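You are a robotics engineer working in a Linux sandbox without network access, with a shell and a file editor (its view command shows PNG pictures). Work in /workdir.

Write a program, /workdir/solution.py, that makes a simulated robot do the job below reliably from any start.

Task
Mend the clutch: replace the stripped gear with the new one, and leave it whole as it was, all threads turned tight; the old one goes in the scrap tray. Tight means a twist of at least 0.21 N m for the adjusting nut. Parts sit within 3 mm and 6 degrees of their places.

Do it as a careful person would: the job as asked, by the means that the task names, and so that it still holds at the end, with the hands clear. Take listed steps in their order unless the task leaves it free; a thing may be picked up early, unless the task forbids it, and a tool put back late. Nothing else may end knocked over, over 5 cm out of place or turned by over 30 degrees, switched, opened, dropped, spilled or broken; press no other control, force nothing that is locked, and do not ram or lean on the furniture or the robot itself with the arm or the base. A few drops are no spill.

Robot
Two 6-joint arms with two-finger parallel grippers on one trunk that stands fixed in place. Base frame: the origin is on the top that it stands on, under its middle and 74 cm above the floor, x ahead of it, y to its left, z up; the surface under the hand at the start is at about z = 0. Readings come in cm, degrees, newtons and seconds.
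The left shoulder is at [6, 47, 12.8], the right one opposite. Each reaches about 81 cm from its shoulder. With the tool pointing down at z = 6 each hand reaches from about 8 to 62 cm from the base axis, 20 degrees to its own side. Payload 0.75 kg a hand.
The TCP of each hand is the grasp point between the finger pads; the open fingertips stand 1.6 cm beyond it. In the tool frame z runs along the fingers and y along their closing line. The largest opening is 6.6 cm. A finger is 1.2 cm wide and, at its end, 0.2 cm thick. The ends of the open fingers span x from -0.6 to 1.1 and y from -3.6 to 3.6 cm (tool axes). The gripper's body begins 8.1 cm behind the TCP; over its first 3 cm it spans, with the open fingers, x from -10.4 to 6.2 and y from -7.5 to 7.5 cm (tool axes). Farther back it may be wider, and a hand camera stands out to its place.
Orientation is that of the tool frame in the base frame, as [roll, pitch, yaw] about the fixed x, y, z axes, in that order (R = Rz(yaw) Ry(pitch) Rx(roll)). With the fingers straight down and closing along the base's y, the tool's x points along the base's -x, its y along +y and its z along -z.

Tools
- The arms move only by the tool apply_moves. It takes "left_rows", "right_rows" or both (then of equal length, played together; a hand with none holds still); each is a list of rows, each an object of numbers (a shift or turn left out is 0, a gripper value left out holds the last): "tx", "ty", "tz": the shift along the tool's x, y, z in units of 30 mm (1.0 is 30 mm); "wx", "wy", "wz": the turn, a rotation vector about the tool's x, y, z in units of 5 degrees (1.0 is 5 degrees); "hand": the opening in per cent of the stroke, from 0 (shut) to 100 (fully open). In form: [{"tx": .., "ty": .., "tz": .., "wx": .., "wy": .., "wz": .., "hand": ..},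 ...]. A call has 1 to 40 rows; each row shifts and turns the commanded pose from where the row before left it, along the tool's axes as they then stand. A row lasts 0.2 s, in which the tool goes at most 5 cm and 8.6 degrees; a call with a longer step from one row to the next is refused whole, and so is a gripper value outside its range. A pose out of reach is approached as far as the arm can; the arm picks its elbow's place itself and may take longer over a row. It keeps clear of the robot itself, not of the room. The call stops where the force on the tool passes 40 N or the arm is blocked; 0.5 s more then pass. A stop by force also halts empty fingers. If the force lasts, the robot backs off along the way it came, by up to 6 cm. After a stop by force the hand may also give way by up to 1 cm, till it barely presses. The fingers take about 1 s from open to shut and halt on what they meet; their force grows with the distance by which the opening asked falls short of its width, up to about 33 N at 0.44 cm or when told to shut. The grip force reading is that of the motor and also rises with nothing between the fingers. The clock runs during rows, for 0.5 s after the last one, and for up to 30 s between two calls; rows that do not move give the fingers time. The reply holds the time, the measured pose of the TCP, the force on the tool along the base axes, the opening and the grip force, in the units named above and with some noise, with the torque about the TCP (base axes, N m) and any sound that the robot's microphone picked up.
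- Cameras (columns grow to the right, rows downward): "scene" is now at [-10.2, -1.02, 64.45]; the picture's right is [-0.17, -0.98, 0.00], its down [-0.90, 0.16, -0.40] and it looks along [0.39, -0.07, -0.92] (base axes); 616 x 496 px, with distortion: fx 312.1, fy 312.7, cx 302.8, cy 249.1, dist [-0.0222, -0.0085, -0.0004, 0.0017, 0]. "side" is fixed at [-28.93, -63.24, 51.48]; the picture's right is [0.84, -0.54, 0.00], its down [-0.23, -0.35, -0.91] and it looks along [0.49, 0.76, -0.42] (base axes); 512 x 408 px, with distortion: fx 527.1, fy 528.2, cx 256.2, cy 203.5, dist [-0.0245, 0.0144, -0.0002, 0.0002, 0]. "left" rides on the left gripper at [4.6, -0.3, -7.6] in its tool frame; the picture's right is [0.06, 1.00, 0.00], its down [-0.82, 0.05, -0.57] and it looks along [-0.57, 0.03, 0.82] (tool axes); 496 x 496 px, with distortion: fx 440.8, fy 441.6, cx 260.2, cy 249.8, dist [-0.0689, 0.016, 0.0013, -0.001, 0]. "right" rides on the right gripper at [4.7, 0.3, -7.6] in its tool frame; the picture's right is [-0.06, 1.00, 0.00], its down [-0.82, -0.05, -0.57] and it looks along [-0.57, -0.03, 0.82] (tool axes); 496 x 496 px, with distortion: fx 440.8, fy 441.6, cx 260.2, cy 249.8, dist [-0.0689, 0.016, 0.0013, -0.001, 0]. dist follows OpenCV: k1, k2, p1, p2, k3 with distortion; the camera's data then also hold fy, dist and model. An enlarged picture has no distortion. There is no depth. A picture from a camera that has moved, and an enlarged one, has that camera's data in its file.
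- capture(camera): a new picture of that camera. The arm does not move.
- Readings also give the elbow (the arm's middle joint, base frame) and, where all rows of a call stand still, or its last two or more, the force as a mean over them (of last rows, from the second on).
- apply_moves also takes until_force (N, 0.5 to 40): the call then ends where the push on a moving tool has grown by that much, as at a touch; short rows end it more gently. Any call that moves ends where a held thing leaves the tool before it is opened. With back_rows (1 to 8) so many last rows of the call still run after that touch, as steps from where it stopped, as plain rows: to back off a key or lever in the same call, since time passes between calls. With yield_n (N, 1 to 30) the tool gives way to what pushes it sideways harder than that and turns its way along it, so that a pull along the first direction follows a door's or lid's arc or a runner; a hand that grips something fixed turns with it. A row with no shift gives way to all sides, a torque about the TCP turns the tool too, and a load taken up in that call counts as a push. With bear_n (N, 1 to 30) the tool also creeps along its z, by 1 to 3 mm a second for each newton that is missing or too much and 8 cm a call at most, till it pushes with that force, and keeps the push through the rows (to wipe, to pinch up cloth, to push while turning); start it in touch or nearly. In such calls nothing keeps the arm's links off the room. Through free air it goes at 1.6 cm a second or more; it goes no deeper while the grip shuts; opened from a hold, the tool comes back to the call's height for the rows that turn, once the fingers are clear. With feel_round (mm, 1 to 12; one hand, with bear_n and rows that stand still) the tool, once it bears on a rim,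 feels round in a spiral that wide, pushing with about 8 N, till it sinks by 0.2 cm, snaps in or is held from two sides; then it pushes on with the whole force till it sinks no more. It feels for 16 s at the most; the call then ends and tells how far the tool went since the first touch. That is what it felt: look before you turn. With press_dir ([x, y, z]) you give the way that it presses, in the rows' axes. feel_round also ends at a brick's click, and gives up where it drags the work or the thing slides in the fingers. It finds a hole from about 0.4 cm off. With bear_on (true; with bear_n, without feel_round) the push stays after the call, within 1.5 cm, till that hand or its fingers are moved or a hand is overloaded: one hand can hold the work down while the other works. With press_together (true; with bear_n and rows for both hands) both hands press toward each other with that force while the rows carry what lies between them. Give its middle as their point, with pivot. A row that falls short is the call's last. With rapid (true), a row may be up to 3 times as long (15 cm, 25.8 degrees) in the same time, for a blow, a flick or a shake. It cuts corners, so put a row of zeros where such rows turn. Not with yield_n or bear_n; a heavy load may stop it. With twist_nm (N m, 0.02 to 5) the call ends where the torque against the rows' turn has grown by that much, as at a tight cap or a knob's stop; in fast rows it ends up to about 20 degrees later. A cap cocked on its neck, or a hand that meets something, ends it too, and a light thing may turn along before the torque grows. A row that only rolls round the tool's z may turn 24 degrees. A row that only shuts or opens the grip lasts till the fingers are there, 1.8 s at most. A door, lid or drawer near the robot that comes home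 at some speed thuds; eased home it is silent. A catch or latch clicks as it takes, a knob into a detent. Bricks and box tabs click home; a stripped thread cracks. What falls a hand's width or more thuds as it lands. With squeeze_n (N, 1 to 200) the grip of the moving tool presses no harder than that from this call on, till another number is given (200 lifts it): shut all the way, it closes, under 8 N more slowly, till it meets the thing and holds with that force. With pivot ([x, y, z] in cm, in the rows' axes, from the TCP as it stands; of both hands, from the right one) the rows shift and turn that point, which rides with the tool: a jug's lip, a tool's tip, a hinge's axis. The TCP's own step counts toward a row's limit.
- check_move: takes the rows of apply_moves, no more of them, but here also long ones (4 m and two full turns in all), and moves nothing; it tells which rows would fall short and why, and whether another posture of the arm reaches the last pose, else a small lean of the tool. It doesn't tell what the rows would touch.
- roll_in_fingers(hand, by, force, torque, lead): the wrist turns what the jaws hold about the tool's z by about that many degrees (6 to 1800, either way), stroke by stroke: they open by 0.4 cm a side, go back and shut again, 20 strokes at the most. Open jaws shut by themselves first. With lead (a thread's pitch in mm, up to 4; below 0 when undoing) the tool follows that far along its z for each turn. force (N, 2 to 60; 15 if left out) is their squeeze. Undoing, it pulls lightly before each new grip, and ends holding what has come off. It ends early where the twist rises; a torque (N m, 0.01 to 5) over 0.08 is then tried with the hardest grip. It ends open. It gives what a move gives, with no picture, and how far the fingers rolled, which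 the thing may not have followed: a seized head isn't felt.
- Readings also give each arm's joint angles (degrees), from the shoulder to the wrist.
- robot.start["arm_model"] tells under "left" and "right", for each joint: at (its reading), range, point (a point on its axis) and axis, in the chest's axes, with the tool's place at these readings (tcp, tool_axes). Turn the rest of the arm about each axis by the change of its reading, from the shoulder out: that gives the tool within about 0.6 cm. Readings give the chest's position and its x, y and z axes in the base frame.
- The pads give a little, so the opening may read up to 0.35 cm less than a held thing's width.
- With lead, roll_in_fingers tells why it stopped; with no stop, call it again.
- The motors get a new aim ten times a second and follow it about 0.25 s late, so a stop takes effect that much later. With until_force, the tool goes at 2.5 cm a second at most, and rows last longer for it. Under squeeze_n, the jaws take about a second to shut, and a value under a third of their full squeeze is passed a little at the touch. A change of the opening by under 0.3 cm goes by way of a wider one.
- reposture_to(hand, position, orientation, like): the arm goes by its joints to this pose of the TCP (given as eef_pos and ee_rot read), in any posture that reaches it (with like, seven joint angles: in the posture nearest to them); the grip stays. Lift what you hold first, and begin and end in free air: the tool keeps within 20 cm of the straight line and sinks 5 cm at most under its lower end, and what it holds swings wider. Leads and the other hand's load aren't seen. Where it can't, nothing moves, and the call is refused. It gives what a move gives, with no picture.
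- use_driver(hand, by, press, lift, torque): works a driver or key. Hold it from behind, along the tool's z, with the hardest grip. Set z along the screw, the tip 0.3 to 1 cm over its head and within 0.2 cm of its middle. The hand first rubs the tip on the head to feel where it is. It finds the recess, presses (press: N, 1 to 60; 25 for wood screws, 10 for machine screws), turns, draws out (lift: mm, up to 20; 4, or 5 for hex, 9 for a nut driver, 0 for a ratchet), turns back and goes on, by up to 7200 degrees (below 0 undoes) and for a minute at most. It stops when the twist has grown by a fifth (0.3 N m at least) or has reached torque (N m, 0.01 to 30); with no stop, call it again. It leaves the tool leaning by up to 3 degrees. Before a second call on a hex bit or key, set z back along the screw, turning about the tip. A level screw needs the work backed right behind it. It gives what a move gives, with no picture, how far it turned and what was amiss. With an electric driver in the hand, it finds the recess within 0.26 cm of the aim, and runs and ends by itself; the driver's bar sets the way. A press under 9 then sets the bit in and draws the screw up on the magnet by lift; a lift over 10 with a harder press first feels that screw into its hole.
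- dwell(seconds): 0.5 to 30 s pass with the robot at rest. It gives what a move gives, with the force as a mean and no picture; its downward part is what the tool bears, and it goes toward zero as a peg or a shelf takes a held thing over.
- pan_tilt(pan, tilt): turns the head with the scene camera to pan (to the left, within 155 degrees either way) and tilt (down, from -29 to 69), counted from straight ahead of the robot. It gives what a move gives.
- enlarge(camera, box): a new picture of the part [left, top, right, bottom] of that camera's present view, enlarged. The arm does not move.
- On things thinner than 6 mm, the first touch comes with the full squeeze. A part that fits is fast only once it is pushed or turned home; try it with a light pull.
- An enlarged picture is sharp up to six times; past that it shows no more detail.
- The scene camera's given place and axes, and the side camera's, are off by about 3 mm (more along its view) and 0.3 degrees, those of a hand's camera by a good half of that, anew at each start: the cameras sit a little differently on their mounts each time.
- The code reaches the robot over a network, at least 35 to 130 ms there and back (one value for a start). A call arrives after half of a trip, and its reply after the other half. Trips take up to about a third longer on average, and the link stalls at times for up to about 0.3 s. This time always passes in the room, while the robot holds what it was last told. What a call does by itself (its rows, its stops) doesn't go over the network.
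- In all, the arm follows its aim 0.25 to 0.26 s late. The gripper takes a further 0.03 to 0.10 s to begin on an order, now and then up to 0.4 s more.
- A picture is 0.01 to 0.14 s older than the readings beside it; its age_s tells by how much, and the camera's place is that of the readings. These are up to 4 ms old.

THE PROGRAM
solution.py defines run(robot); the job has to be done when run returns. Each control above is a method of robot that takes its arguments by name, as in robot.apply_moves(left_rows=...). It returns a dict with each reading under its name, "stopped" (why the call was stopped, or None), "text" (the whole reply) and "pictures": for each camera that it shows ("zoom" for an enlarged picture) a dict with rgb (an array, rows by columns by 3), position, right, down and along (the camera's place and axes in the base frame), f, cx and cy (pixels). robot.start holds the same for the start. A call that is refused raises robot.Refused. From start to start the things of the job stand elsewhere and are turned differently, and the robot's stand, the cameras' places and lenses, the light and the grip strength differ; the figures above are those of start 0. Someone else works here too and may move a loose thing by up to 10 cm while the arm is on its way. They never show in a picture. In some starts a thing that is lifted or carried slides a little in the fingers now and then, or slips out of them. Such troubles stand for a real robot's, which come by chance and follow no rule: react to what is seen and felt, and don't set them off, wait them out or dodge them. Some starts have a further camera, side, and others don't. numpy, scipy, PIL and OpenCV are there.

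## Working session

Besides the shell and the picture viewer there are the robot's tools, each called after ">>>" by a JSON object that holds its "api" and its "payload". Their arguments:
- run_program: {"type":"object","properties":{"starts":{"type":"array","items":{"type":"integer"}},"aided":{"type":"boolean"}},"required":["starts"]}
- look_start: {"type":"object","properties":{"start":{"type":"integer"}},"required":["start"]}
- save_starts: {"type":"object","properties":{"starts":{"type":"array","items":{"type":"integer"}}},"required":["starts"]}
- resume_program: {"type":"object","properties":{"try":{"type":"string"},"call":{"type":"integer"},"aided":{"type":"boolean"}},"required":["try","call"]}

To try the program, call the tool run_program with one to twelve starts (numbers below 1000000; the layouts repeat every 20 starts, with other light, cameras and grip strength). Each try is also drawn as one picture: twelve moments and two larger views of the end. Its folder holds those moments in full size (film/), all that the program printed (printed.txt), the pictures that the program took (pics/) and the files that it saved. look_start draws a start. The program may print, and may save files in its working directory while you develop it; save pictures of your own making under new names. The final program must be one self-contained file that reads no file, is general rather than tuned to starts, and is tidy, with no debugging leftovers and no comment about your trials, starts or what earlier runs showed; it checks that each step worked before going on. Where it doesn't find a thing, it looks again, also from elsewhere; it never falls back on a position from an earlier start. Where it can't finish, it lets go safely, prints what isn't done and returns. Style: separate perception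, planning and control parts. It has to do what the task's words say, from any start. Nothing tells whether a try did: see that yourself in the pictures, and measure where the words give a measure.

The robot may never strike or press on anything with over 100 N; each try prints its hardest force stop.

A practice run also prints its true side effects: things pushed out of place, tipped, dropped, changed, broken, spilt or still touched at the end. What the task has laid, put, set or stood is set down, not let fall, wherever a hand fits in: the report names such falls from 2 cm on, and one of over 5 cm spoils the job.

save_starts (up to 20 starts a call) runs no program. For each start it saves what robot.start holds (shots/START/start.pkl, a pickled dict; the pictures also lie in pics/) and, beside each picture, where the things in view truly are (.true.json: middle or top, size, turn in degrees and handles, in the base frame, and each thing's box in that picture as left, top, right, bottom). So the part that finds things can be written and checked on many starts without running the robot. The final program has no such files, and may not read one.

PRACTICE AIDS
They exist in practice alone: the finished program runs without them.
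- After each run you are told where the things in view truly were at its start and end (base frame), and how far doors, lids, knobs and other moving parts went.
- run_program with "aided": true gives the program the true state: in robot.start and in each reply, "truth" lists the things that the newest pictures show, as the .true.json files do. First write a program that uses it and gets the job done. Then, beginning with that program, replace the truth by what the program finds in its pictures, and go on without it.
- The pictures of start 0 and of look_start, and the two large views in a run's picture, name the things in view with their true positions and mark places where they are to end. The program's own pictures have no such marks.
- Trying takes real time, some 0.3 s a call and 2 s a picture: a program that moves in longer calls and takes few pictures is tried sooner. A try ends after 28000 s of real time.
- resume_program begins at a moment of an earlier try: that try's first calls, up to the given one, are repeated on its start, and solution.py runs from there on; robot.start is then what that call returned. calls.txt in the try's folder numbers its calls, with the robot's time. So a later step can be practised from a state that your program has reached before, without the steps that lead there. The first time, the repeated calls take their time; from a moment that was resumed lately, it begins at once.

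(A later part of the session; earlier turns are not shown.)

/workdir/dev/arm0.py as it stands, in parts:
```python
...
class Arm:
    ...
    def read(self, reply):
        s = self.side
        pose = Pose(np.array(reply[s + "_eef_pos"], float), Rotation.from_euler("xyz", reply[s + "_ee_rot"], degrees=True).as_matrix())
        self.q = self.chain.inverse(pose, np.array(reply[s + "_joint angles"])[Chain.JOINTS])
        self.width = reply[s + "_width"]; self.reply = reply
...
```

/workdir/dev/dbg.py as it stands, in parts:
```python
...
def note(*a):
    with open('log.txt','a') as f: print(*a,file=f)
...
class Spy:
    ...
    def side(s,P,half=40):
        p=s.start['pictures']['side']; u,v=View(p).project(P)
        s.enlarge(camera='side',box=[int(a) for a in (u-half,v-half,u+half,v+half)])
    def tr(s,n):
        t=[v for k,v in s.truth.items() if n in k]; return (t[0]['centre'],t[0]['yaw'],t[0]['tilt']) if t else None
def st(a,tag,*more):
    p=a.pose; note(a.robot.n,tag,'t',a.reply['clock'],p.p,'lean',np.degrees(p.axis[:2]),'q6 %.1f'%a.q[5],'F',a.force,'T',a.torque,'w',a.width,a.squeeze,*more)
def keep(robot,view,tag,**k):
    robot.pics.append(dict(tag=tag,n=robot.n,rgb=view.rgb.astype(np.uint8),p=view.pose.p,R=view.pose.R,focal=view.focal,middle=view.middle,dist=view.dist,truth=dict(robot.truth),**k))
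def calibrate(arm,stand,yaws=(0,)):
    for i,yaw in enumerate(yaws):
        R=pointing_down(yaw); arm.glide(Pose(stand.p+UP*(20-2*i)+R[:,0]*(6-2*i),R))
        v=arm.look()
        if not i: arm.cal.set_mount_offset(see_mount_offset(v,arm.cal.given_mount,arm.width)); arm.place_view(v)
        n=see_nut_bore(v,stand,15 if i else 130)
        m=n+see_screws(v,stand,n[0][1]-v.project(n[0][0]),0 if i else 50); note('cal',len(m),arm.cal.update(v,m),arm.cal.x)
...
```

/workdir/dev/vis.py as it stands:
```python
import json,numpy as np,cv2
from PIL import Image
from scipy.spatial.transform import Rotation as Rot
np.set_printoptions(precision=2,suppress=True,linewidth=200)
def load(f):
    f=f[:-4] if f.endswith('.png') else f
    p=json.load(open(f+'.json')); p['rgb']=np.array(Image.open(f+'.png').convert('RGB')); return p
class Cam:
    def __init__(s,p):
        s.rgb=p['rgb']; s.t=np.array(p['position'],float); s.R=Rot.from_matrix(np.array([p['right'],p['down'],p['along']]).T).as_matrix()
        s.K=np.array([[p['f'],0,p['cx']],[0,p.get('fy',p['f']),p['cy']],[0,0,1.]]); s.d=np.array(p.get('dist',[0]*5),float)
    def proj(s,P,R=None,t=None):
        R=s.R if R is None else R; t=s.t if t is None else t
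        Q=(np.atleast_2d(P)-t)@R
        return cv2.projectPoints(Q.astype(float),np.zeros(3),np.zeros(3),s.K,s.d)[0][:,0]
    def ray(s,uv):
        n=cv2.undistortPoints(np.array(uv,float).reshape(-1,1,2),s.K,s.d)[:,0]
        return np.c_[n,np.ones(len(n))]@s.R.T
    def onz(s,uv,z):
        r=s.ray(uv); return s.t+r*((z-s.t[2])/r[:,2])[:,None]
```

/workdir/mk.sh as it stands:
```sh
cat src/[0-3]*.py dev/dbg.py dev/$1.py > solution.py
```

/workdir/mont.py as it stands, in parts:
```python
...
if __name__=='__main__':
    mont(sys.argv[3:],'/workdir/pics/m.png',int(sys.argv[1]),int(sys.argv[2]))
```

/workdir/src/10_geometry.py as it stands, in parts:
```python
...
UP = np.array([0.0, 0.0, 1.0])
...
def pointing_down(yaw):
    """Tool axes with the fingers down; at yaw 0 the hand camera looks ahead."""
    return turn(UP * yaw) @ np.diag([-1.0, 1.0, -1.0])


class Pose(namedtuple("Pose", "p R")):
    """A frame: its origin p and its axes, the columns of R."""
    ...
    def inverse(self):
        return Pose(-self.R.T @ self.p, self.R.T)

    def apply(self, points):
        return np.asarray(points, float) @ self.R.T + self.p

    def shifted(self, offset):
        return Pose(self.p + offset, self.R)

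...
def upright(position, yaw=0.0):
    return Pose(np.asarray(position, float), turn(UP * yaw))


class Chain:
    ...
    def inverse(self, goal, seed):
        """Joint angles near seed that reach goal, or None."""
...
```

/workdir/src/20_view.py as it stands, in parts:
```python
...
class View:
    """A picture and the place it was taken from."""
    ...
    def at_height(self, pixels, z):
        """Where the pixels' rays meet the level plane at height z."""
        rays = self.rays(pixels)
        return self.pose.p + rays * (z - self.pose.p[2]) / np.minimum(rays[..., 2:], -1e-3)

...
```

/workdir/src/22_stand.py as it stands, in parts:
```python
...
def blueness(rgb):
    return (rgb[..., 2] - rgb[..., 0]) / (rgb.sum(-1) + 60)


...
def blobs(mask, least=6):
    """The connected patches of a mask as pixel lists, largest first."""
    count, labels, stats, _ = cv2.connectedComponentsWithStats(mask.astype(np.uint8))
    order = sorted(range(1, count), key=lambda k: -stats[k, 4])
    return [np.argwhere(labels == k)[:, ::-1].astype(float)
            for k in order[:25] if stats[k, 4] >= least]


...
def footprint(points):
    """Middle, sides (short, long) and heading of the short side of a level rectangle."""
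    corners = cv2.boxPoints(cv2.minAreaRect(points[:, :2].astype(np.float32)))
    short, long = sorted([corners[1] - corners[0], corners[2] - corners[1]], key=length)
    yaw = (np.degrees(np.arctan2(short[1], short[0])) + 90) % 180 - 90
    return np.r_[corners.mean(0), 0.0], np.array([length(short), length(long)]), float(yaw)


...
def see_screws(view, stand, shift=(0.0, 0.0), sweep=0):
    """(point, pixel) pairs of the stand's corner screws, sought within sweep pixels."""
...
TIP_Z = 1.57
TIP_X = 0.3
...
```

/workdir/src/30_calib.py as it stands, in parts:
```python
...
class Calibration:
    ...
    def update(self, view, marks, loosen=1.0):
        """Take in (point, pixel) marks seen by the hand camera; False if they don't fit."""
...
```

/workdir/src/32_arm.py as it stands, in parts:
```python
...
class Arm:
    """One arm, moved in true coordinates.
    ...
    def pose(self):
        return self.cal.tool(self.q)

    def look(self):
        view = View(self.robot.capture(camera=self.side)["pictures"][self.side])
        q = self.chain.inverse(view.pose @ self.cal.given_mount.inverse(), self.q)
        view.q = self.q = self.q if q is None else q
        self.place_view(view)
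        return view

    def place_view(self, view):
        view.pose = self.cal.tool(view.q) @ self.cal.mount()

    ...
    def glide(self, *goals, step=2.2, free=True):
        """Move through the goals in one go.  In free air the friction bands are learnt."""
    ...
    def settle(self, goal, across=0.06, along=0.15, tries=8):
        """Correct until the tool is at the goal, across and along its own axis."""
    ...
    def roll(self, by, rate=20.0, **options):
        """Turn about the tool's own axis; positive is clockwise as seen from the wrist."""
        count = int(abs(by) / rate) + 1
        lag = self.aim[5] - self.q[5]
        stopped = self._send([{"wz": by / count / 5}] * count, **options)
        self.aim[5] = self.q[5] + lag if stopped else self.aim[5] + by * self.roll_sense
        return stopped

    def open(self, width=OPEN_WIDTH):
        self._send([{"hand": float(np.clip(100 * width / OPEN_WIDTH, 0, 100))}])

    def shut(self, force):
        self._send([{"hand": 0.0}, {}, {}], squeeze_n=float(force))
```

```bash
cd /workdir
cat > dev/ld.py <<'EOF'
import sys,glob,json,pickle,time; sys.path.insert(0,'dev')
from vis import load
for f in sorted(glob.glob('src/*.py')): exec(compile(open(f).read(),f,'exec'))
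np.set_printoptions(precision=2,suppress=True,linewidth=200)
def kept(d):
    v=View(dict(rgb=d['rgb'],position=d['p'],right=d['R'][:,0],down=d['R'][:,1],along=d['R'][:,2],f=d['focal'][0],fy=d['focal'][1],cx=d['middle'][0]+.5,cy=d['middle'][1]+.5,dist=d['dist'])); v.d=d; return v
def sheet(ims,cols=4,size=400,out='pics/m.png',labels=None):
    rows=(len(ims)+cols-1)//cols; M=np.zeros((rows*size,cols*size,3),np.uint8)
    for k,im in enumerate(ims):
        s=size/max(im.shape[:2]); im=cv2.resize(np.clip(im,0,255).astype(np.uint8),None,fx=s,fy=s,interpolation=cv2.INTER_AREA if s<1 else cv2.INTER_CUBIC)[:size,:size].copy()
        if labels: cv2.putText(im,str(labels[k]),(3,13),0,0.45,(255,0,255),1)
        M[(k//cols)*size:(k//cols)*size+im.shape[0],(k%cols)*size:(k%cols)*size+im.shape[1]]=im
    cv2.imwrite(out,M[...,::-1])
EOF
python3 - <<'EOF'
exec(open('dev/ld.py').read())
v=View(load('runs/002_start0/pics/004_zoom')); u=(np.array([[1657,116],[1822,97],[1633,268],[1811,248]])-[1488,0])*616/496
m=(v.smooth.min(2)>150)&(blueness(v.smooth)>-0.04); px=blobs(m)[0]
for z in (0.4,0.6,0.8):
    c,s,y=footprint(v.at_height(px,z)); y=(y+45)%90-45; print(c,s,y,upright(c,y).inverse().apply(v.at_height(u,2.2))[:,:2].ravel())
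EOF
cat > dev/e9.py <<'EOF'
def spot(robot,L,stand,yaw=-20,tag='spot'):
    R=pointing_down(yaw); L.glide(Pose(stand.p+UP*18+R[:,0]*3,R)); v=L.look(); m=see_screws(v,stand,0,20); b=L.pose; ok=L.cal.update(v,m); L.place_view(v)
    note('spot',len(m),ok,L.pose.p-b.p); keep(robot,v,tag,stand=tuple(stand))
def unscrew(robot,L,stand):
    z=11.5
    for k in range(18):
        D=pointing_down(-100)
        L.open(4.2)
        if not k: L.settle(Pose(stand.p+UP*15,D))
        else: L.roll(180)
        L.settle(Pose(stand.p+UP*(z+TIP_Z),D))
        L.shut(200); L.roll(-180,rate=15); z+=0.0625
        if k<9: continue
        robot.side(stand.p+UP*12); st(L,'roll %d'%k,robot.tr('nut'),robot.tr('stand'))
        p=L.pose
        for i in range(5):
            a=L.pose.p[2]; L.glide(p.shifted(UP*(a-p.p[2]+0.25)),step=0.3,free=False); st(L,'pull',L.pose.p-p.p)
            if L.pose.p[2]-p.p[2]>0.6: return
            if L.pose.p[2]-a<0.08: break
def at(P,tipz,yaw,x=TIP_X):
    D=pointing_down(yaw); return Pose(np.r_[P[:2],tipz+TIP_Z]-D[:,0]*x,D)
def tryins(robot,L,stand,name,h,x,depth):
    for off in ([0,0],[.1,0],[0,-.1],[-.2,0],[0,.2]):
        P=stand.p+np.r_[off,0]; L.settle(at(P,12.5+h,-20,x),across=0.04)
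        L.glide(at(P,12.2-depth+h,-20,x),step=0.15,free=False); robot.side(stand.p+UP*12); st(L,'ins %s'%off,L.pose.p-at(stand.p,12.2+h,-20,x).p,robot.tr(name))
        L.glide(at(P,12.8+h,-20,x),step=0.3,free=False)
def main(robot):
    L,R=Arm(robot,'left'),Arm(robot,'right')
    R.glide(Pose(np.array([36,-35,30.]),pointing_down(0)))
    stand=upright([19.5,2,0])
    calibrate(L,stand,(0,-20))
    unscrew(robot,L,stand)
    L.glide(L.pose.shifted(UP*1),step=0.5)
    B=np.array([19.5,23,0])
    for name,bot,h,w,dst,rest in (('nut',0,.4,0,[-4.5,4.2],1.7),('spring',9.1,.5,3,[-2,-11],0),('pressure',7.9,.6,4.2,[-4.5,-4.2],1.7),('disc',7.4,.05,5.6,[4.5,-4.2],1.7),('stripped',6.0,.4,6.6,[12,-12],0)):
        x=TIP_X if bot else 0
        if bot:
            spot(robot,L,stand); L.open(w); L.settle(at(stand.p,12.8,-20),across=.12); L.glide(at(stand.p,bot+h+1.2,-20),step=1); L.settle(at(stand.p,bot+h,-20),along=0.08)
            keep(robot,L.look(),'at '+name); L.shut(200); st(L,'shut '+name)
            for z in np.linspace(bot,12.8,4)[1:]:
                L.glide(at(stand.p,z+h,-20),step=0.3,free=False); robot.side(stand.p+UP*11); st(L,'lift',robot.tr(name),robot.tr('stand'))
        tryins(robot,L,stand,name,h,x,0.8 if bot else 0.5)
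        p=at(stand.p,13+h,-20,x); L.glide(p); v=L.look(); keep(robot,v,'held '+name,tool=tuple(L.pose))
        L.glide(p.shifted(p.R[:,0]*-3)); v=L.look(); keep(robot,v,'held '+name,tool=tuple(L.pose))
        P=B+np.r_[dst,0]; L.glide(at(P,14,-20,x),at(P,rest+2+h,-20,x)); keep(robot,L.look(),'held '+name,tool=tuple(L.pose)); L.settle(at(P,rest+1+h,-20,x))
        L.glide(at(P,rest-0.2+h,-20,x),step=0.2,free=False); robot.side(P); st(L,'put',robot.tr(name)); L.open(min(6.6,L.width+1)); L.glide(L.pose.shifted(UP*3),step=1); L.open(); v=L.look(); keep(robot,v,'parked '+name); note(robot.tr(name))
        L.glide(at(P,15,-20))
    spot(robot,L,stand)
EOF
sh mk.sh e9
```

```text
[18.7 30.3  0. ] [18.04 18.08] -3.0799102783203125 [ 4.17  3.81  4.25 -5.07 -4.44  4.05 -4.45 -5.05]
[18.61 30.21  0.  ] [17.98 18.02] -3.079925537109375 [ 4.26  3.91  4.34 -4.97 -4.36  4.15 -4.36 -4.95]
[18.52 30.11  0.  ] [17.93 17.96] -3.0799026489257812 [ 4.34  4.01  4.42 -4.87 -4.27  4.25 -4.28 -4.84]
```

```bash
cd /workdir && ls . src dev && cat mk.sh && cat src/00_head.py src/10_geometry.py src/20_view.py
```

```text
.:
dev
mk.sh
mont.py
pics
runs
shots
solution.py
src
start0

dev:
a1.py
a2.py
a3.py
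a4.py
a5.py
a6.py
a7.py
arm0.py
base.py
cal.pkl
dbg.py
dbg0.py
e1.py
e2.py
e3.py
e4.py
e5.py
e6.py
e7.py
e8.py
e9.py
kin.py
ld.py
vis.py

src:
00_head.py
10_geometry.py
20_view.py
22_stand.py
30_calib.py
32_arm.py
cat src/[0-3]*.py dev/dbg.py dev/$1.py > solution.py
"""Mend the slipper clutch: swap the stripped gear for the new one.

Units are cm, degrees, newtons and seconds.  The file has five parts: geometry,
perception (what the pictures show), control (how the arms move), planning
(where things go and how they are taken) and the job itself.
"""
from collections import namedtuple

import cv2
import numpy as np
from scipy.ndimage import map_coordinates
from scipy.spatial.transform import Rotation

# =============================================================================
# Geometry
# =============================================================================

UP = np.array([0.0, 0.0, 1.0])


def unit(v):
    v = np.asarray(v, float)
    return v / np.maximum(np.linalg.norm(v, axis=-1, keepdims=True), 1e-9)


def length(v):
    return float(np.linalg.norm(v))


def turn(vector):
    """Rotation matrix of a rotation vector."""
    return cv2.Rodrigues(np.radians(np.asarray(vector, float)))[0]


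def turn_of(matrix):
    """Rotation vector of a rotation matrix."""
    return Rotation.from_matrix(matrix).as_rotvec(degrees=True)


def angle_between(a, b):
    return float(np.degrees(np.arccos(np.clip(unit(a) @ unit(b), -1, 1))))


def swing(a, b):
    """The smallest rotation that takes direction a to direction b."""
    return turn(unit(np.cross(a, b)) * angle_between(a, b))


def pointing_down(yaw):
    """Tool axes with the fingers down; at yaw 0 the hand camera looks ahead."""
    return turn(UP * yaw) @ np.diag([-1.0, 1.0, -1.0])


class Pose(namedtuple("Pose", "p R")):
    """A frame: its origin p and its axes, the columns of R."""

    def __matmul__(self, other):
        return Pose(self.p + self.R @ other.p, self.R @ other.R)

    def inverse(self):
        return Pose(-self.R.T @ self.p, self.R.T)

    def apply(self, points):
        return np.asarray(points, float) @ self.R.T + self.p

    def shifted(self, offset):
        return Pose(self.p + offset, self.R)

    def toward(self, other, share):
        return Pose(self.p + (other.p - self.p) * share,
                    turn(turn_of(other.R @ self.R.T) * share) @ self.R)

    @property
    def axis(self):
        return self.R[:, 2]


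def upright(position, yaw=0.0):
    return Pose(np.asarray(position, float), turn(UP * yaw))


class Chain:
    """Kinematics of one arm, as its motors read it."""

    JOINTS = [0, 1, 3, 4, 5, 6]

    def __init__(self, start, side):
        model = start["arm_model"][side]
        chest = np.array(start["chest position"], float)
        self.zero = np.array(model["at"])[self.JOINTS]
        self.limits = np.array(model["range"])[self.JOINTS]
        self.points = np.array(model["point"])[self.JOINTS] + chest
        self.axes = unit(np.array(model["axis"])[self.JOINTS])
        self.tool = Pose(np.array(model["tcp"]) + chest,
                         turn(turn_of(np.array(model["tool_axes"]).T)))

    def _frames(self, q):
        moved, axes, points = Pose(np.zeros(3), np.eye(3)), [], []
        for axis, point, angle in zip(self.axes, self.points, q - self.zero):
            axes.append(moved.R @ axis)
            points.append(moved.apply(point))
            R = turn(axis * angle)
            moved = moved @ Pose(point - R @ point, R)
        return moved @ self.tool, np.array(axes), np.array(points)

    def forward(self, q):
        return self._frames(q)[0]

    def inverse(self, goal, seed):
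        """Joint angles near seed that reach goal, or None."""
        q = np.array(seed, float)
        for _ in range(40):
            pose, axes, points = self._frames(q)
            error = np.r_[goal.p - pose.p, turn_of(goal.R @ pose.R.T)]
            if np.abs(error).max() < 1e-3:
                return q
            jacobian = np.vstack([np.radians(np.cross(axes, pose.p - points)).T, axes.T])
            step = np.linalg.lstsq(jacobian, error, rcond=1e-4)[0]
            q += step * min(1.0, 20.0 / np.abs(step).max())
        return None

    def within_limits(self, q, margin=2.0):
        return bool(np.all((q > self.limits[:, 0] + margin) & (q < self.limits[:, 1] - margin)))


# =============================================================================
# Perception
# =============================================================================

class View:
    """A picture and the place it was taken from."""

    def __init__(self, picture):
        self.rgb = np.asarray(picture["rgb"], np.float32)
        axes = np.array([picture["right"], picture["down"], picture["along"]], float).T
        self.pose = Pose(np.array(picture["position"], float), turn(turn_of(axes)))
        self.focal = np.array([picture["f"], picture.get("fy", picture["f"])], float)
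        self.middle = np.array([picture["cx"], picture["cy"]], float) - 0.5
        self.dist = np.array(picture.get("dist", np.zeros(5)), float)
        self.size = np.array(self.rgb.shape[1::-1])
        self.smooth = cv2.GaussianBlur(self.rgb, (0, 0), 0.7)

    def _distort(self, xy):
        k1, k2, p1, p2, k3 = self.dist
        x, y = xy[..., 0], xy[..., 1]
        r2 = np.minimum(x * x + y * y, 2.5)
        gain = 1 + r2 * (k1 + r2 * (k2 + r2 * k3))
        return np.stack([x * gain + 2 * p1 * x * y + p2 * (r2 + 2 * x * x),
                         y * gain + 2 * p2 * x * y + p1 * (r2 + 2 * y * y)], -1)

    def project(self, points, pose=None):
        pose = pose or self.pose
        local = (np.asarray(points, float) - pose.p) @ pose.R
        xy = local[..., :2] / np.maximum(local[..., 2:], 0.5)
        return self._distort(xy) * self.focal + self.middle

    def rays(self, pixels):
        seen = (np.asarray(pixels, float) - self.middle) / self.focal
        xy = seen.copy()
        for _ in range(8):
            xy += seen - self._distort(xy)
        return unit(np.concatenate([xy, np.ones_like(xy[..., :1])], -1) @ self.pose.R.T)

    def at_height(self, pixels, z):
        """Where the pixels' rays meet the level plane at height z."""
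        rays = self.rays(pixels)
        return self.pose.p + rays * (z - self.pose.p[2]) / np.minimum(rays[..., 2:], -1e-3)

    def scale(self, point):
        """Pixels per cm at a point."""
        return self.focal[0] / max((point - self.pose.p) @ self.pose.axis, 0.5)

    def shows(self, pixels, margin=2):
        return np.all((pixels > margin) & (pixels < self.size - 1 - margin), -1)


def sample(image, pixels):
    """Interpolated values of an image at pixels (column, row)."""
    where = [pixels[..., 1], pixels[..., 0]]
    if image.ndim == 2:
        return map_coordinates(image, where, order=1, mode="nearest")
    return np.stack([sample(image[..., k], pixels) for k in range(image.shape[2])], -1)


def edge_profiles(image, pixels, normals, reach):
    """Offsets along the normals, and the image's slope at each of them."""
    offsets = np.arange(-reach, reach + 0.01, 0.5)
    steps = np.r_[-reach - 1, -reach - 0.5, offsets, offsets[-1] + 0.5, offsets[-1] + 1]
    values = sample(image, pixels[:, None] + normals[:, None] * steps[:, None])
    return offsets, (values[:, 4:] - values[:, :-4]) / 2


def strongest(offsets, slopes):
    """Place and strength of the highest peak in each profile."""
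    inner = slopes[:, 1:-1]
    peaks = np.where((inner >= slopes[:, :-2]) & (inner >= slopes[:, 2:]), inner, 0)
    best = peaks.argmax(1)
    a, b, c = (slopes[np.arange(len(best)), best + k] for k in range(3))
    between = np.clip((c - a) / np.maximum(2 * (2 * b - a - c), 1e-9), -1, 1)
    return offsets[best + 1] + 0.5 * between, peaks.max(1)


def normals_of(pixels, ahead):
    """Unit normals, to the left in the picture, of an outline running toward ahead."""
    along = unit(ahead - pixels)
    return np.stack([along[..., 1], -along[..., 0]], -1)


def solve(residuals, x, prior_mean, prior_info, rounds=4):
    """Robust least squares with a Gaussian prior; gives the fit and its information."""
    x = np.array(x, float)
    info = prior_info
    for _ in range(rounds):
        r = residuals(x)
        jacobian = np.stack([(residuals(x + 1e-3 * e) - r) / 1e-3 for e in np.eye(len(x))], 1)
        step = np.zeros(len(x))
        for _ in range(4):
            left = r + jacobian @ step
            spread = max(1.5, 1.5 * np.median(np.abs(left))) if len(left) else 1.0
            weighted = jacobian.T / (1 + (left / spread) ** 2)
            info = weighted @ jacobian + prior_info
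            step = -np.linalg.solve(info, weighted @ r + prior_info @ (x - prior_mean))
        x += step
        if np.abs(step).max() < 0.02:
            break
    return x, info
```

```bash
cd /workdir && cat src/22_stand.py src/30_calib.py
```

```text
# ---- colours and blobs ------------------------------------------------------

def blueness(rgb):
    return (rgb[..., 2] - rgb[..., 0]) / (rgb.sum(-1) + 60)


def redness(rgb):
    return (rgb[..., 0] - rgb[..., 1]) / (rgb.sum(-1) + 60)


def blobs(mask, least=6):
    """The connected patches of a mask as pixel lists, largest first."""
    count, labels, stats, _ = cv2.connectedComponentsWithStats(mask.astype(np.uint8))
    order = sorted(range(1, count), key=lambda k: -stats[k, 4])
    return [np.argwhere(labels == k)[:, ::-1].astype(float)
            for k in order[:25] if stats[k, 4] >= least]


def circle(count):
    angles = (np.arange(count) + 0.5) * 2 * np.pi / count
    return np.stack([np.cos(angles), np.sin(angles), 0 * angles], 1)


def footprint(points):
    """Middle, sides (short, long) and heading of the short side of a level rectangle."""
    corners = cv2.boxPoints(cv2.minAreaRect(points[:, :2].astype(np.float32)))
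    short, long = sorted([corners[1] - corners[0], corners[2] - corners[1]], key=length)
    yaw = (np.degrees(np.arctan2(short[1], short[0])) + 90) % 180 - 90
    return np.r_[corners.mean(0), 0.0], np.array([length(short), length(long)]), float(yaw)


# ---- the stand and the fingers: the marks that the arms are calibrated on ----

STAND_SIDES = np.array([10.0, 15.0])
STAND_TOP = 1.4
STAND_SCREWS = np.array([[x, y, 1.52] for x in (-4.0, 4.0) for y in (-6.5, 6.5)])
SCREW_RADIUS = 0.29
SHAFT_TOP = 12.2
NUT_TOP = 12.5


def find_stand(view):
    """The gearbox stand: the blue plate with the red nut over its middle."""
    for pixels in blobs(blueness(view.smooth) > 0.06, 200):
        middle, sides, yaw = footprint(view.at_height(pixels, STAND_TOP / 2))
        if np.abs(sides - STAND_SIDES - 0.4).max() < 1.5:
            return upright(middle, yaw)
    return None


def fit_spot(view, image, centre, radius, pixel):
    """Middle of a round level mark that is darker in image than its ground, or None."""
    rim = view.project(centre + radius * circle(32)) - view.project(centre)
    reach, normals = np.linalg.norm(rim, axis=1), unit(rim)
    design = np.c_[normals, reach]
    pixel, size = np.array(pixel, float), 1.0
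    shares = np.linspace(0.6, 1.45, 35)
    for _ in range(4):
        values = sample(image, pixel + rim[:, None] * (shares * size)[:, None])
        slope = np.maximum(np.gradient(values, axis=1), 0) ** 2 + 1e-12
        found = (slope @ shares) / slope.sum(1) * size * reach
        x, _ = solve(lambda x: (design @ x - found) / 0.2, [0, 0, size],
                     np.array([0, 0, 1.0]), np.diag([0.1, 0.1, 10.0]), rounds=1)
        pixel, size = pixel + x[:2], x[2]
    rise = values[:, -4:].mean(1) - values[:, :4].mean(1)
    scatter = np.percentile(np.abs(design @ x - found), 85)
    clear = np.percentile(rise, 10) > max(6.0, 0.3 * np.median(rise))
    if clear and 0.8 < size < 1.25 and scatter < 0.3 + 0.05 * reach.mean() \
            and view.shows(pixel, 1.5 * reach.max()):
        return pixel
    return None


def spot_response(image, radius):
    """How much darker than all of its surroundings a spot of that radius is."""
    core = cv2.GaussianBlur(image, (0, 0), 0.45 * radius)
    ground = cv2.GaussianBlur(image, (0, 0), 0.25 * radius)
    around = [np.roll(ground, np.rint(1.7 * radius * d[:2]).astype(int), (0, 1)) for d in circle(8)]
    return np.min(around, 0) - core


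def peak_near(response, pixel, reach):
    low = np.clip(np.rint(pixel - reach).astype(int), 0, np.array(response.shape[::-1]) - 1)
    high = np.maximum(np.rint(pixel + reach).astype(int) + 1, low + 1)
    window = response[low[1]:high[1], low[0]:high[0]]
    return low + np.array(np.unravel_index(window.argmax(), window.shape)[::-1], float)


def see_screws(view, stand, shift=(0.0, 0.0), sweep=0):
    """(point, pixel) pairs of the stand's corner screws, sought within sweep pixels."""
    image = view.smooth[..., 2] - view.smooth[..., 0]
    points = stand.apply(STAND_SCREWS)
    pixels = view.project(points) + shift
    response = spot_response(image, SCREW_RADIUS * view.scale(stand.p))
    if sweep:
        near = cv2.dilate(np.maximum(response, 0), np.ones((17, 17), np.uint8))
        steps = np.mgrid[-sweep:sweep + 1:2, -sweep:sweep + 1:2].reshape(2, -1).T
        votes = sample(near, pixels + steps[:, None]).sum(1)
        pixels = pixels + steps[votes > 0.98 * votes.max()].mean(0) if votes.max() > 0 else pixels
    marks = [(point, fit_spot(view, image, point, SCREW_RADIUS, peak_near(response, pixel, 11)))
             for point, pixel in zip(points, pixels) if view.shows(pixel)]
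    return [mark for mark in marks if mark[1] is not None]


def see_nut_bore(view, stand, reach):
    """The (point, pixel) pair of the bore of the nut on the shaft, as a list of one or none."""
    top = stand.p + UP * NUT_TOP
    radius = 0.42 * view.scale(top)
    image = view.smooth[..., 0] - view.smooth[..., 1]
    pixel = peak_near(spot_response(image, radius), view.project(top), reach)
    pixel = fit_spot(view, image, top, 0.42, pixel)
    return [] if pixel is None else [(top, pixel)]


TIP_Z = 1.57
TIP_X = 0.3


def finger_outline(width):
    """Points on the edges of both fingertips, in tool axes, and points just ahead of them."""
    y = width / 2 - 0.016
    edges = [([0.79, y + 0.23, TIP_Z], [0.181, 0.51, -1], np.linspace(0.15, 1.5, 10), -1),
             ([0.79, y, TIP_Z], [-0.977, 0, 0], np.linspace(0.2, 0.8, 8), 1),
             ([-0.187, y, TIP_Z], [-0.368, 0.104, -1], np.linspace(0.15, 2.0, 10), 1)]
    points, ahead = [], []
    for side in (-1, 1):
        for origin, way, spans, sense in edges:
            points.append((origin + np.outer(spans, way)) * [1, side, 1])
            ahead.append((origin + np.outer(spans - 0.01 * sense * side, way)) * [1, side, 1])
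    return np.vstack(points), np.vstack(ahead)


def see_mount_offset(view, mount, width):
    """How far a hand camera sits from its given place, judged by the open fingers; or None."""
    points, ahead = finger_outline(width)
    grey = view.smooth.mean(2)
    offset = np.zeros(3)
    for reach in (26, 8, 3):
        pixels = view.project(points - offset, mount)
        normals = normals_of(pixels, view.project(ahead - offset, mount))
        found, strength = strongest(*edge_profiles(grey, pixels, normals, reach))
        goal = (pixels * normals).sum(1) + found

        def residuals(x):
            return ((view.project(points - x, mount) * normals).sum(1) - goal)[strength > 6] / 0.4

        offset, _ = solve(residuals, offset, np.zeros(3), np.eye(3) / 0.3 ** 2)
    return offset if np.sum(np.abs(residuals(offset)) < 2.5) > 0.7 * len(points) else None


# =============================================================================
# Control
# =============================================================================

class Trouble(Exception):
    """A step that could not be done."""


class Calibration:
    """Kalman filter for the gap between where an arm reads and where it is.

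    Its state: six joint offsets, a shift of the arm's foot, and the shift and
    turn of the hand camera on its mount.
    """

    SPREAD = np.array([2.0, 1.0, 1.0, 4.0, 1.5, 2.0, 0.5, 0.5, 0.3, 0.2, 0.2, 0.2, 0.15, 0.15, 0.15])
    DRIFT = np.array([0.02, 0.03, 0.03, 0.08, 0.06, 0.1, 0.01, 0.01, 0.01, 0, 0, 0, 0, 0, 0])

    def __init__(self, chain, mount):
        self.chain, self.given_mount = chain, mount
        self.x = np.zeros(15)
        self.cov = np.diag(self.SPREAD ** 2)

    def tool(self, q, x=None):
        x = self.x if x is None else x
        return self.chain.forward(q + x[:6]).shifted(x[6:9])

    def mount(self, x=None):
        x = self.x if x is None else x
        return Pose(self.given_mount.p + x[9:12], turn(x[12:]) @ self.given_mount.R)

    def joints(self, tool, seed):
        q = self.chain.inverse(tool.shifted(-self.x[6:9]), seed + self.x[:6])
        return None if q is None else q - self.x[:6]

    def set_mount_offset(self, offset):
        self.x[9:12] = offset
        self.cov[9:12], self.cov[:, 9:12] = 0, 0
        self.cov[9:12, 9:12] = np.eye(3) * 0.01 ** 2

    def update(self, view, marks, loosen=1.0):
        """Take in (point, pixel) marks seen by the hand camera; False if they don't fit."""
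        points, pixels = map(np.array, zip(*marks))
        prior = np.linalg.inv(self.cov + np.diag((self.DRIFT * loosen) ** 2))

        def residuals(x):
            camera = self.tool(view.q, x) @ self.mount(x)
            return (view.project(points, camera) - pixels).ravel() / 0.25

        x, info = solve(residuals, self.x, self.x, prior, rounds=8)
        if np.abs(residuals(x)).max() > 5 or (x - self.x) @ prior @ (x - self.x) > 60:
            return False
        self.x, self.cov = x, np.linalg.inv(info)
        return True
```

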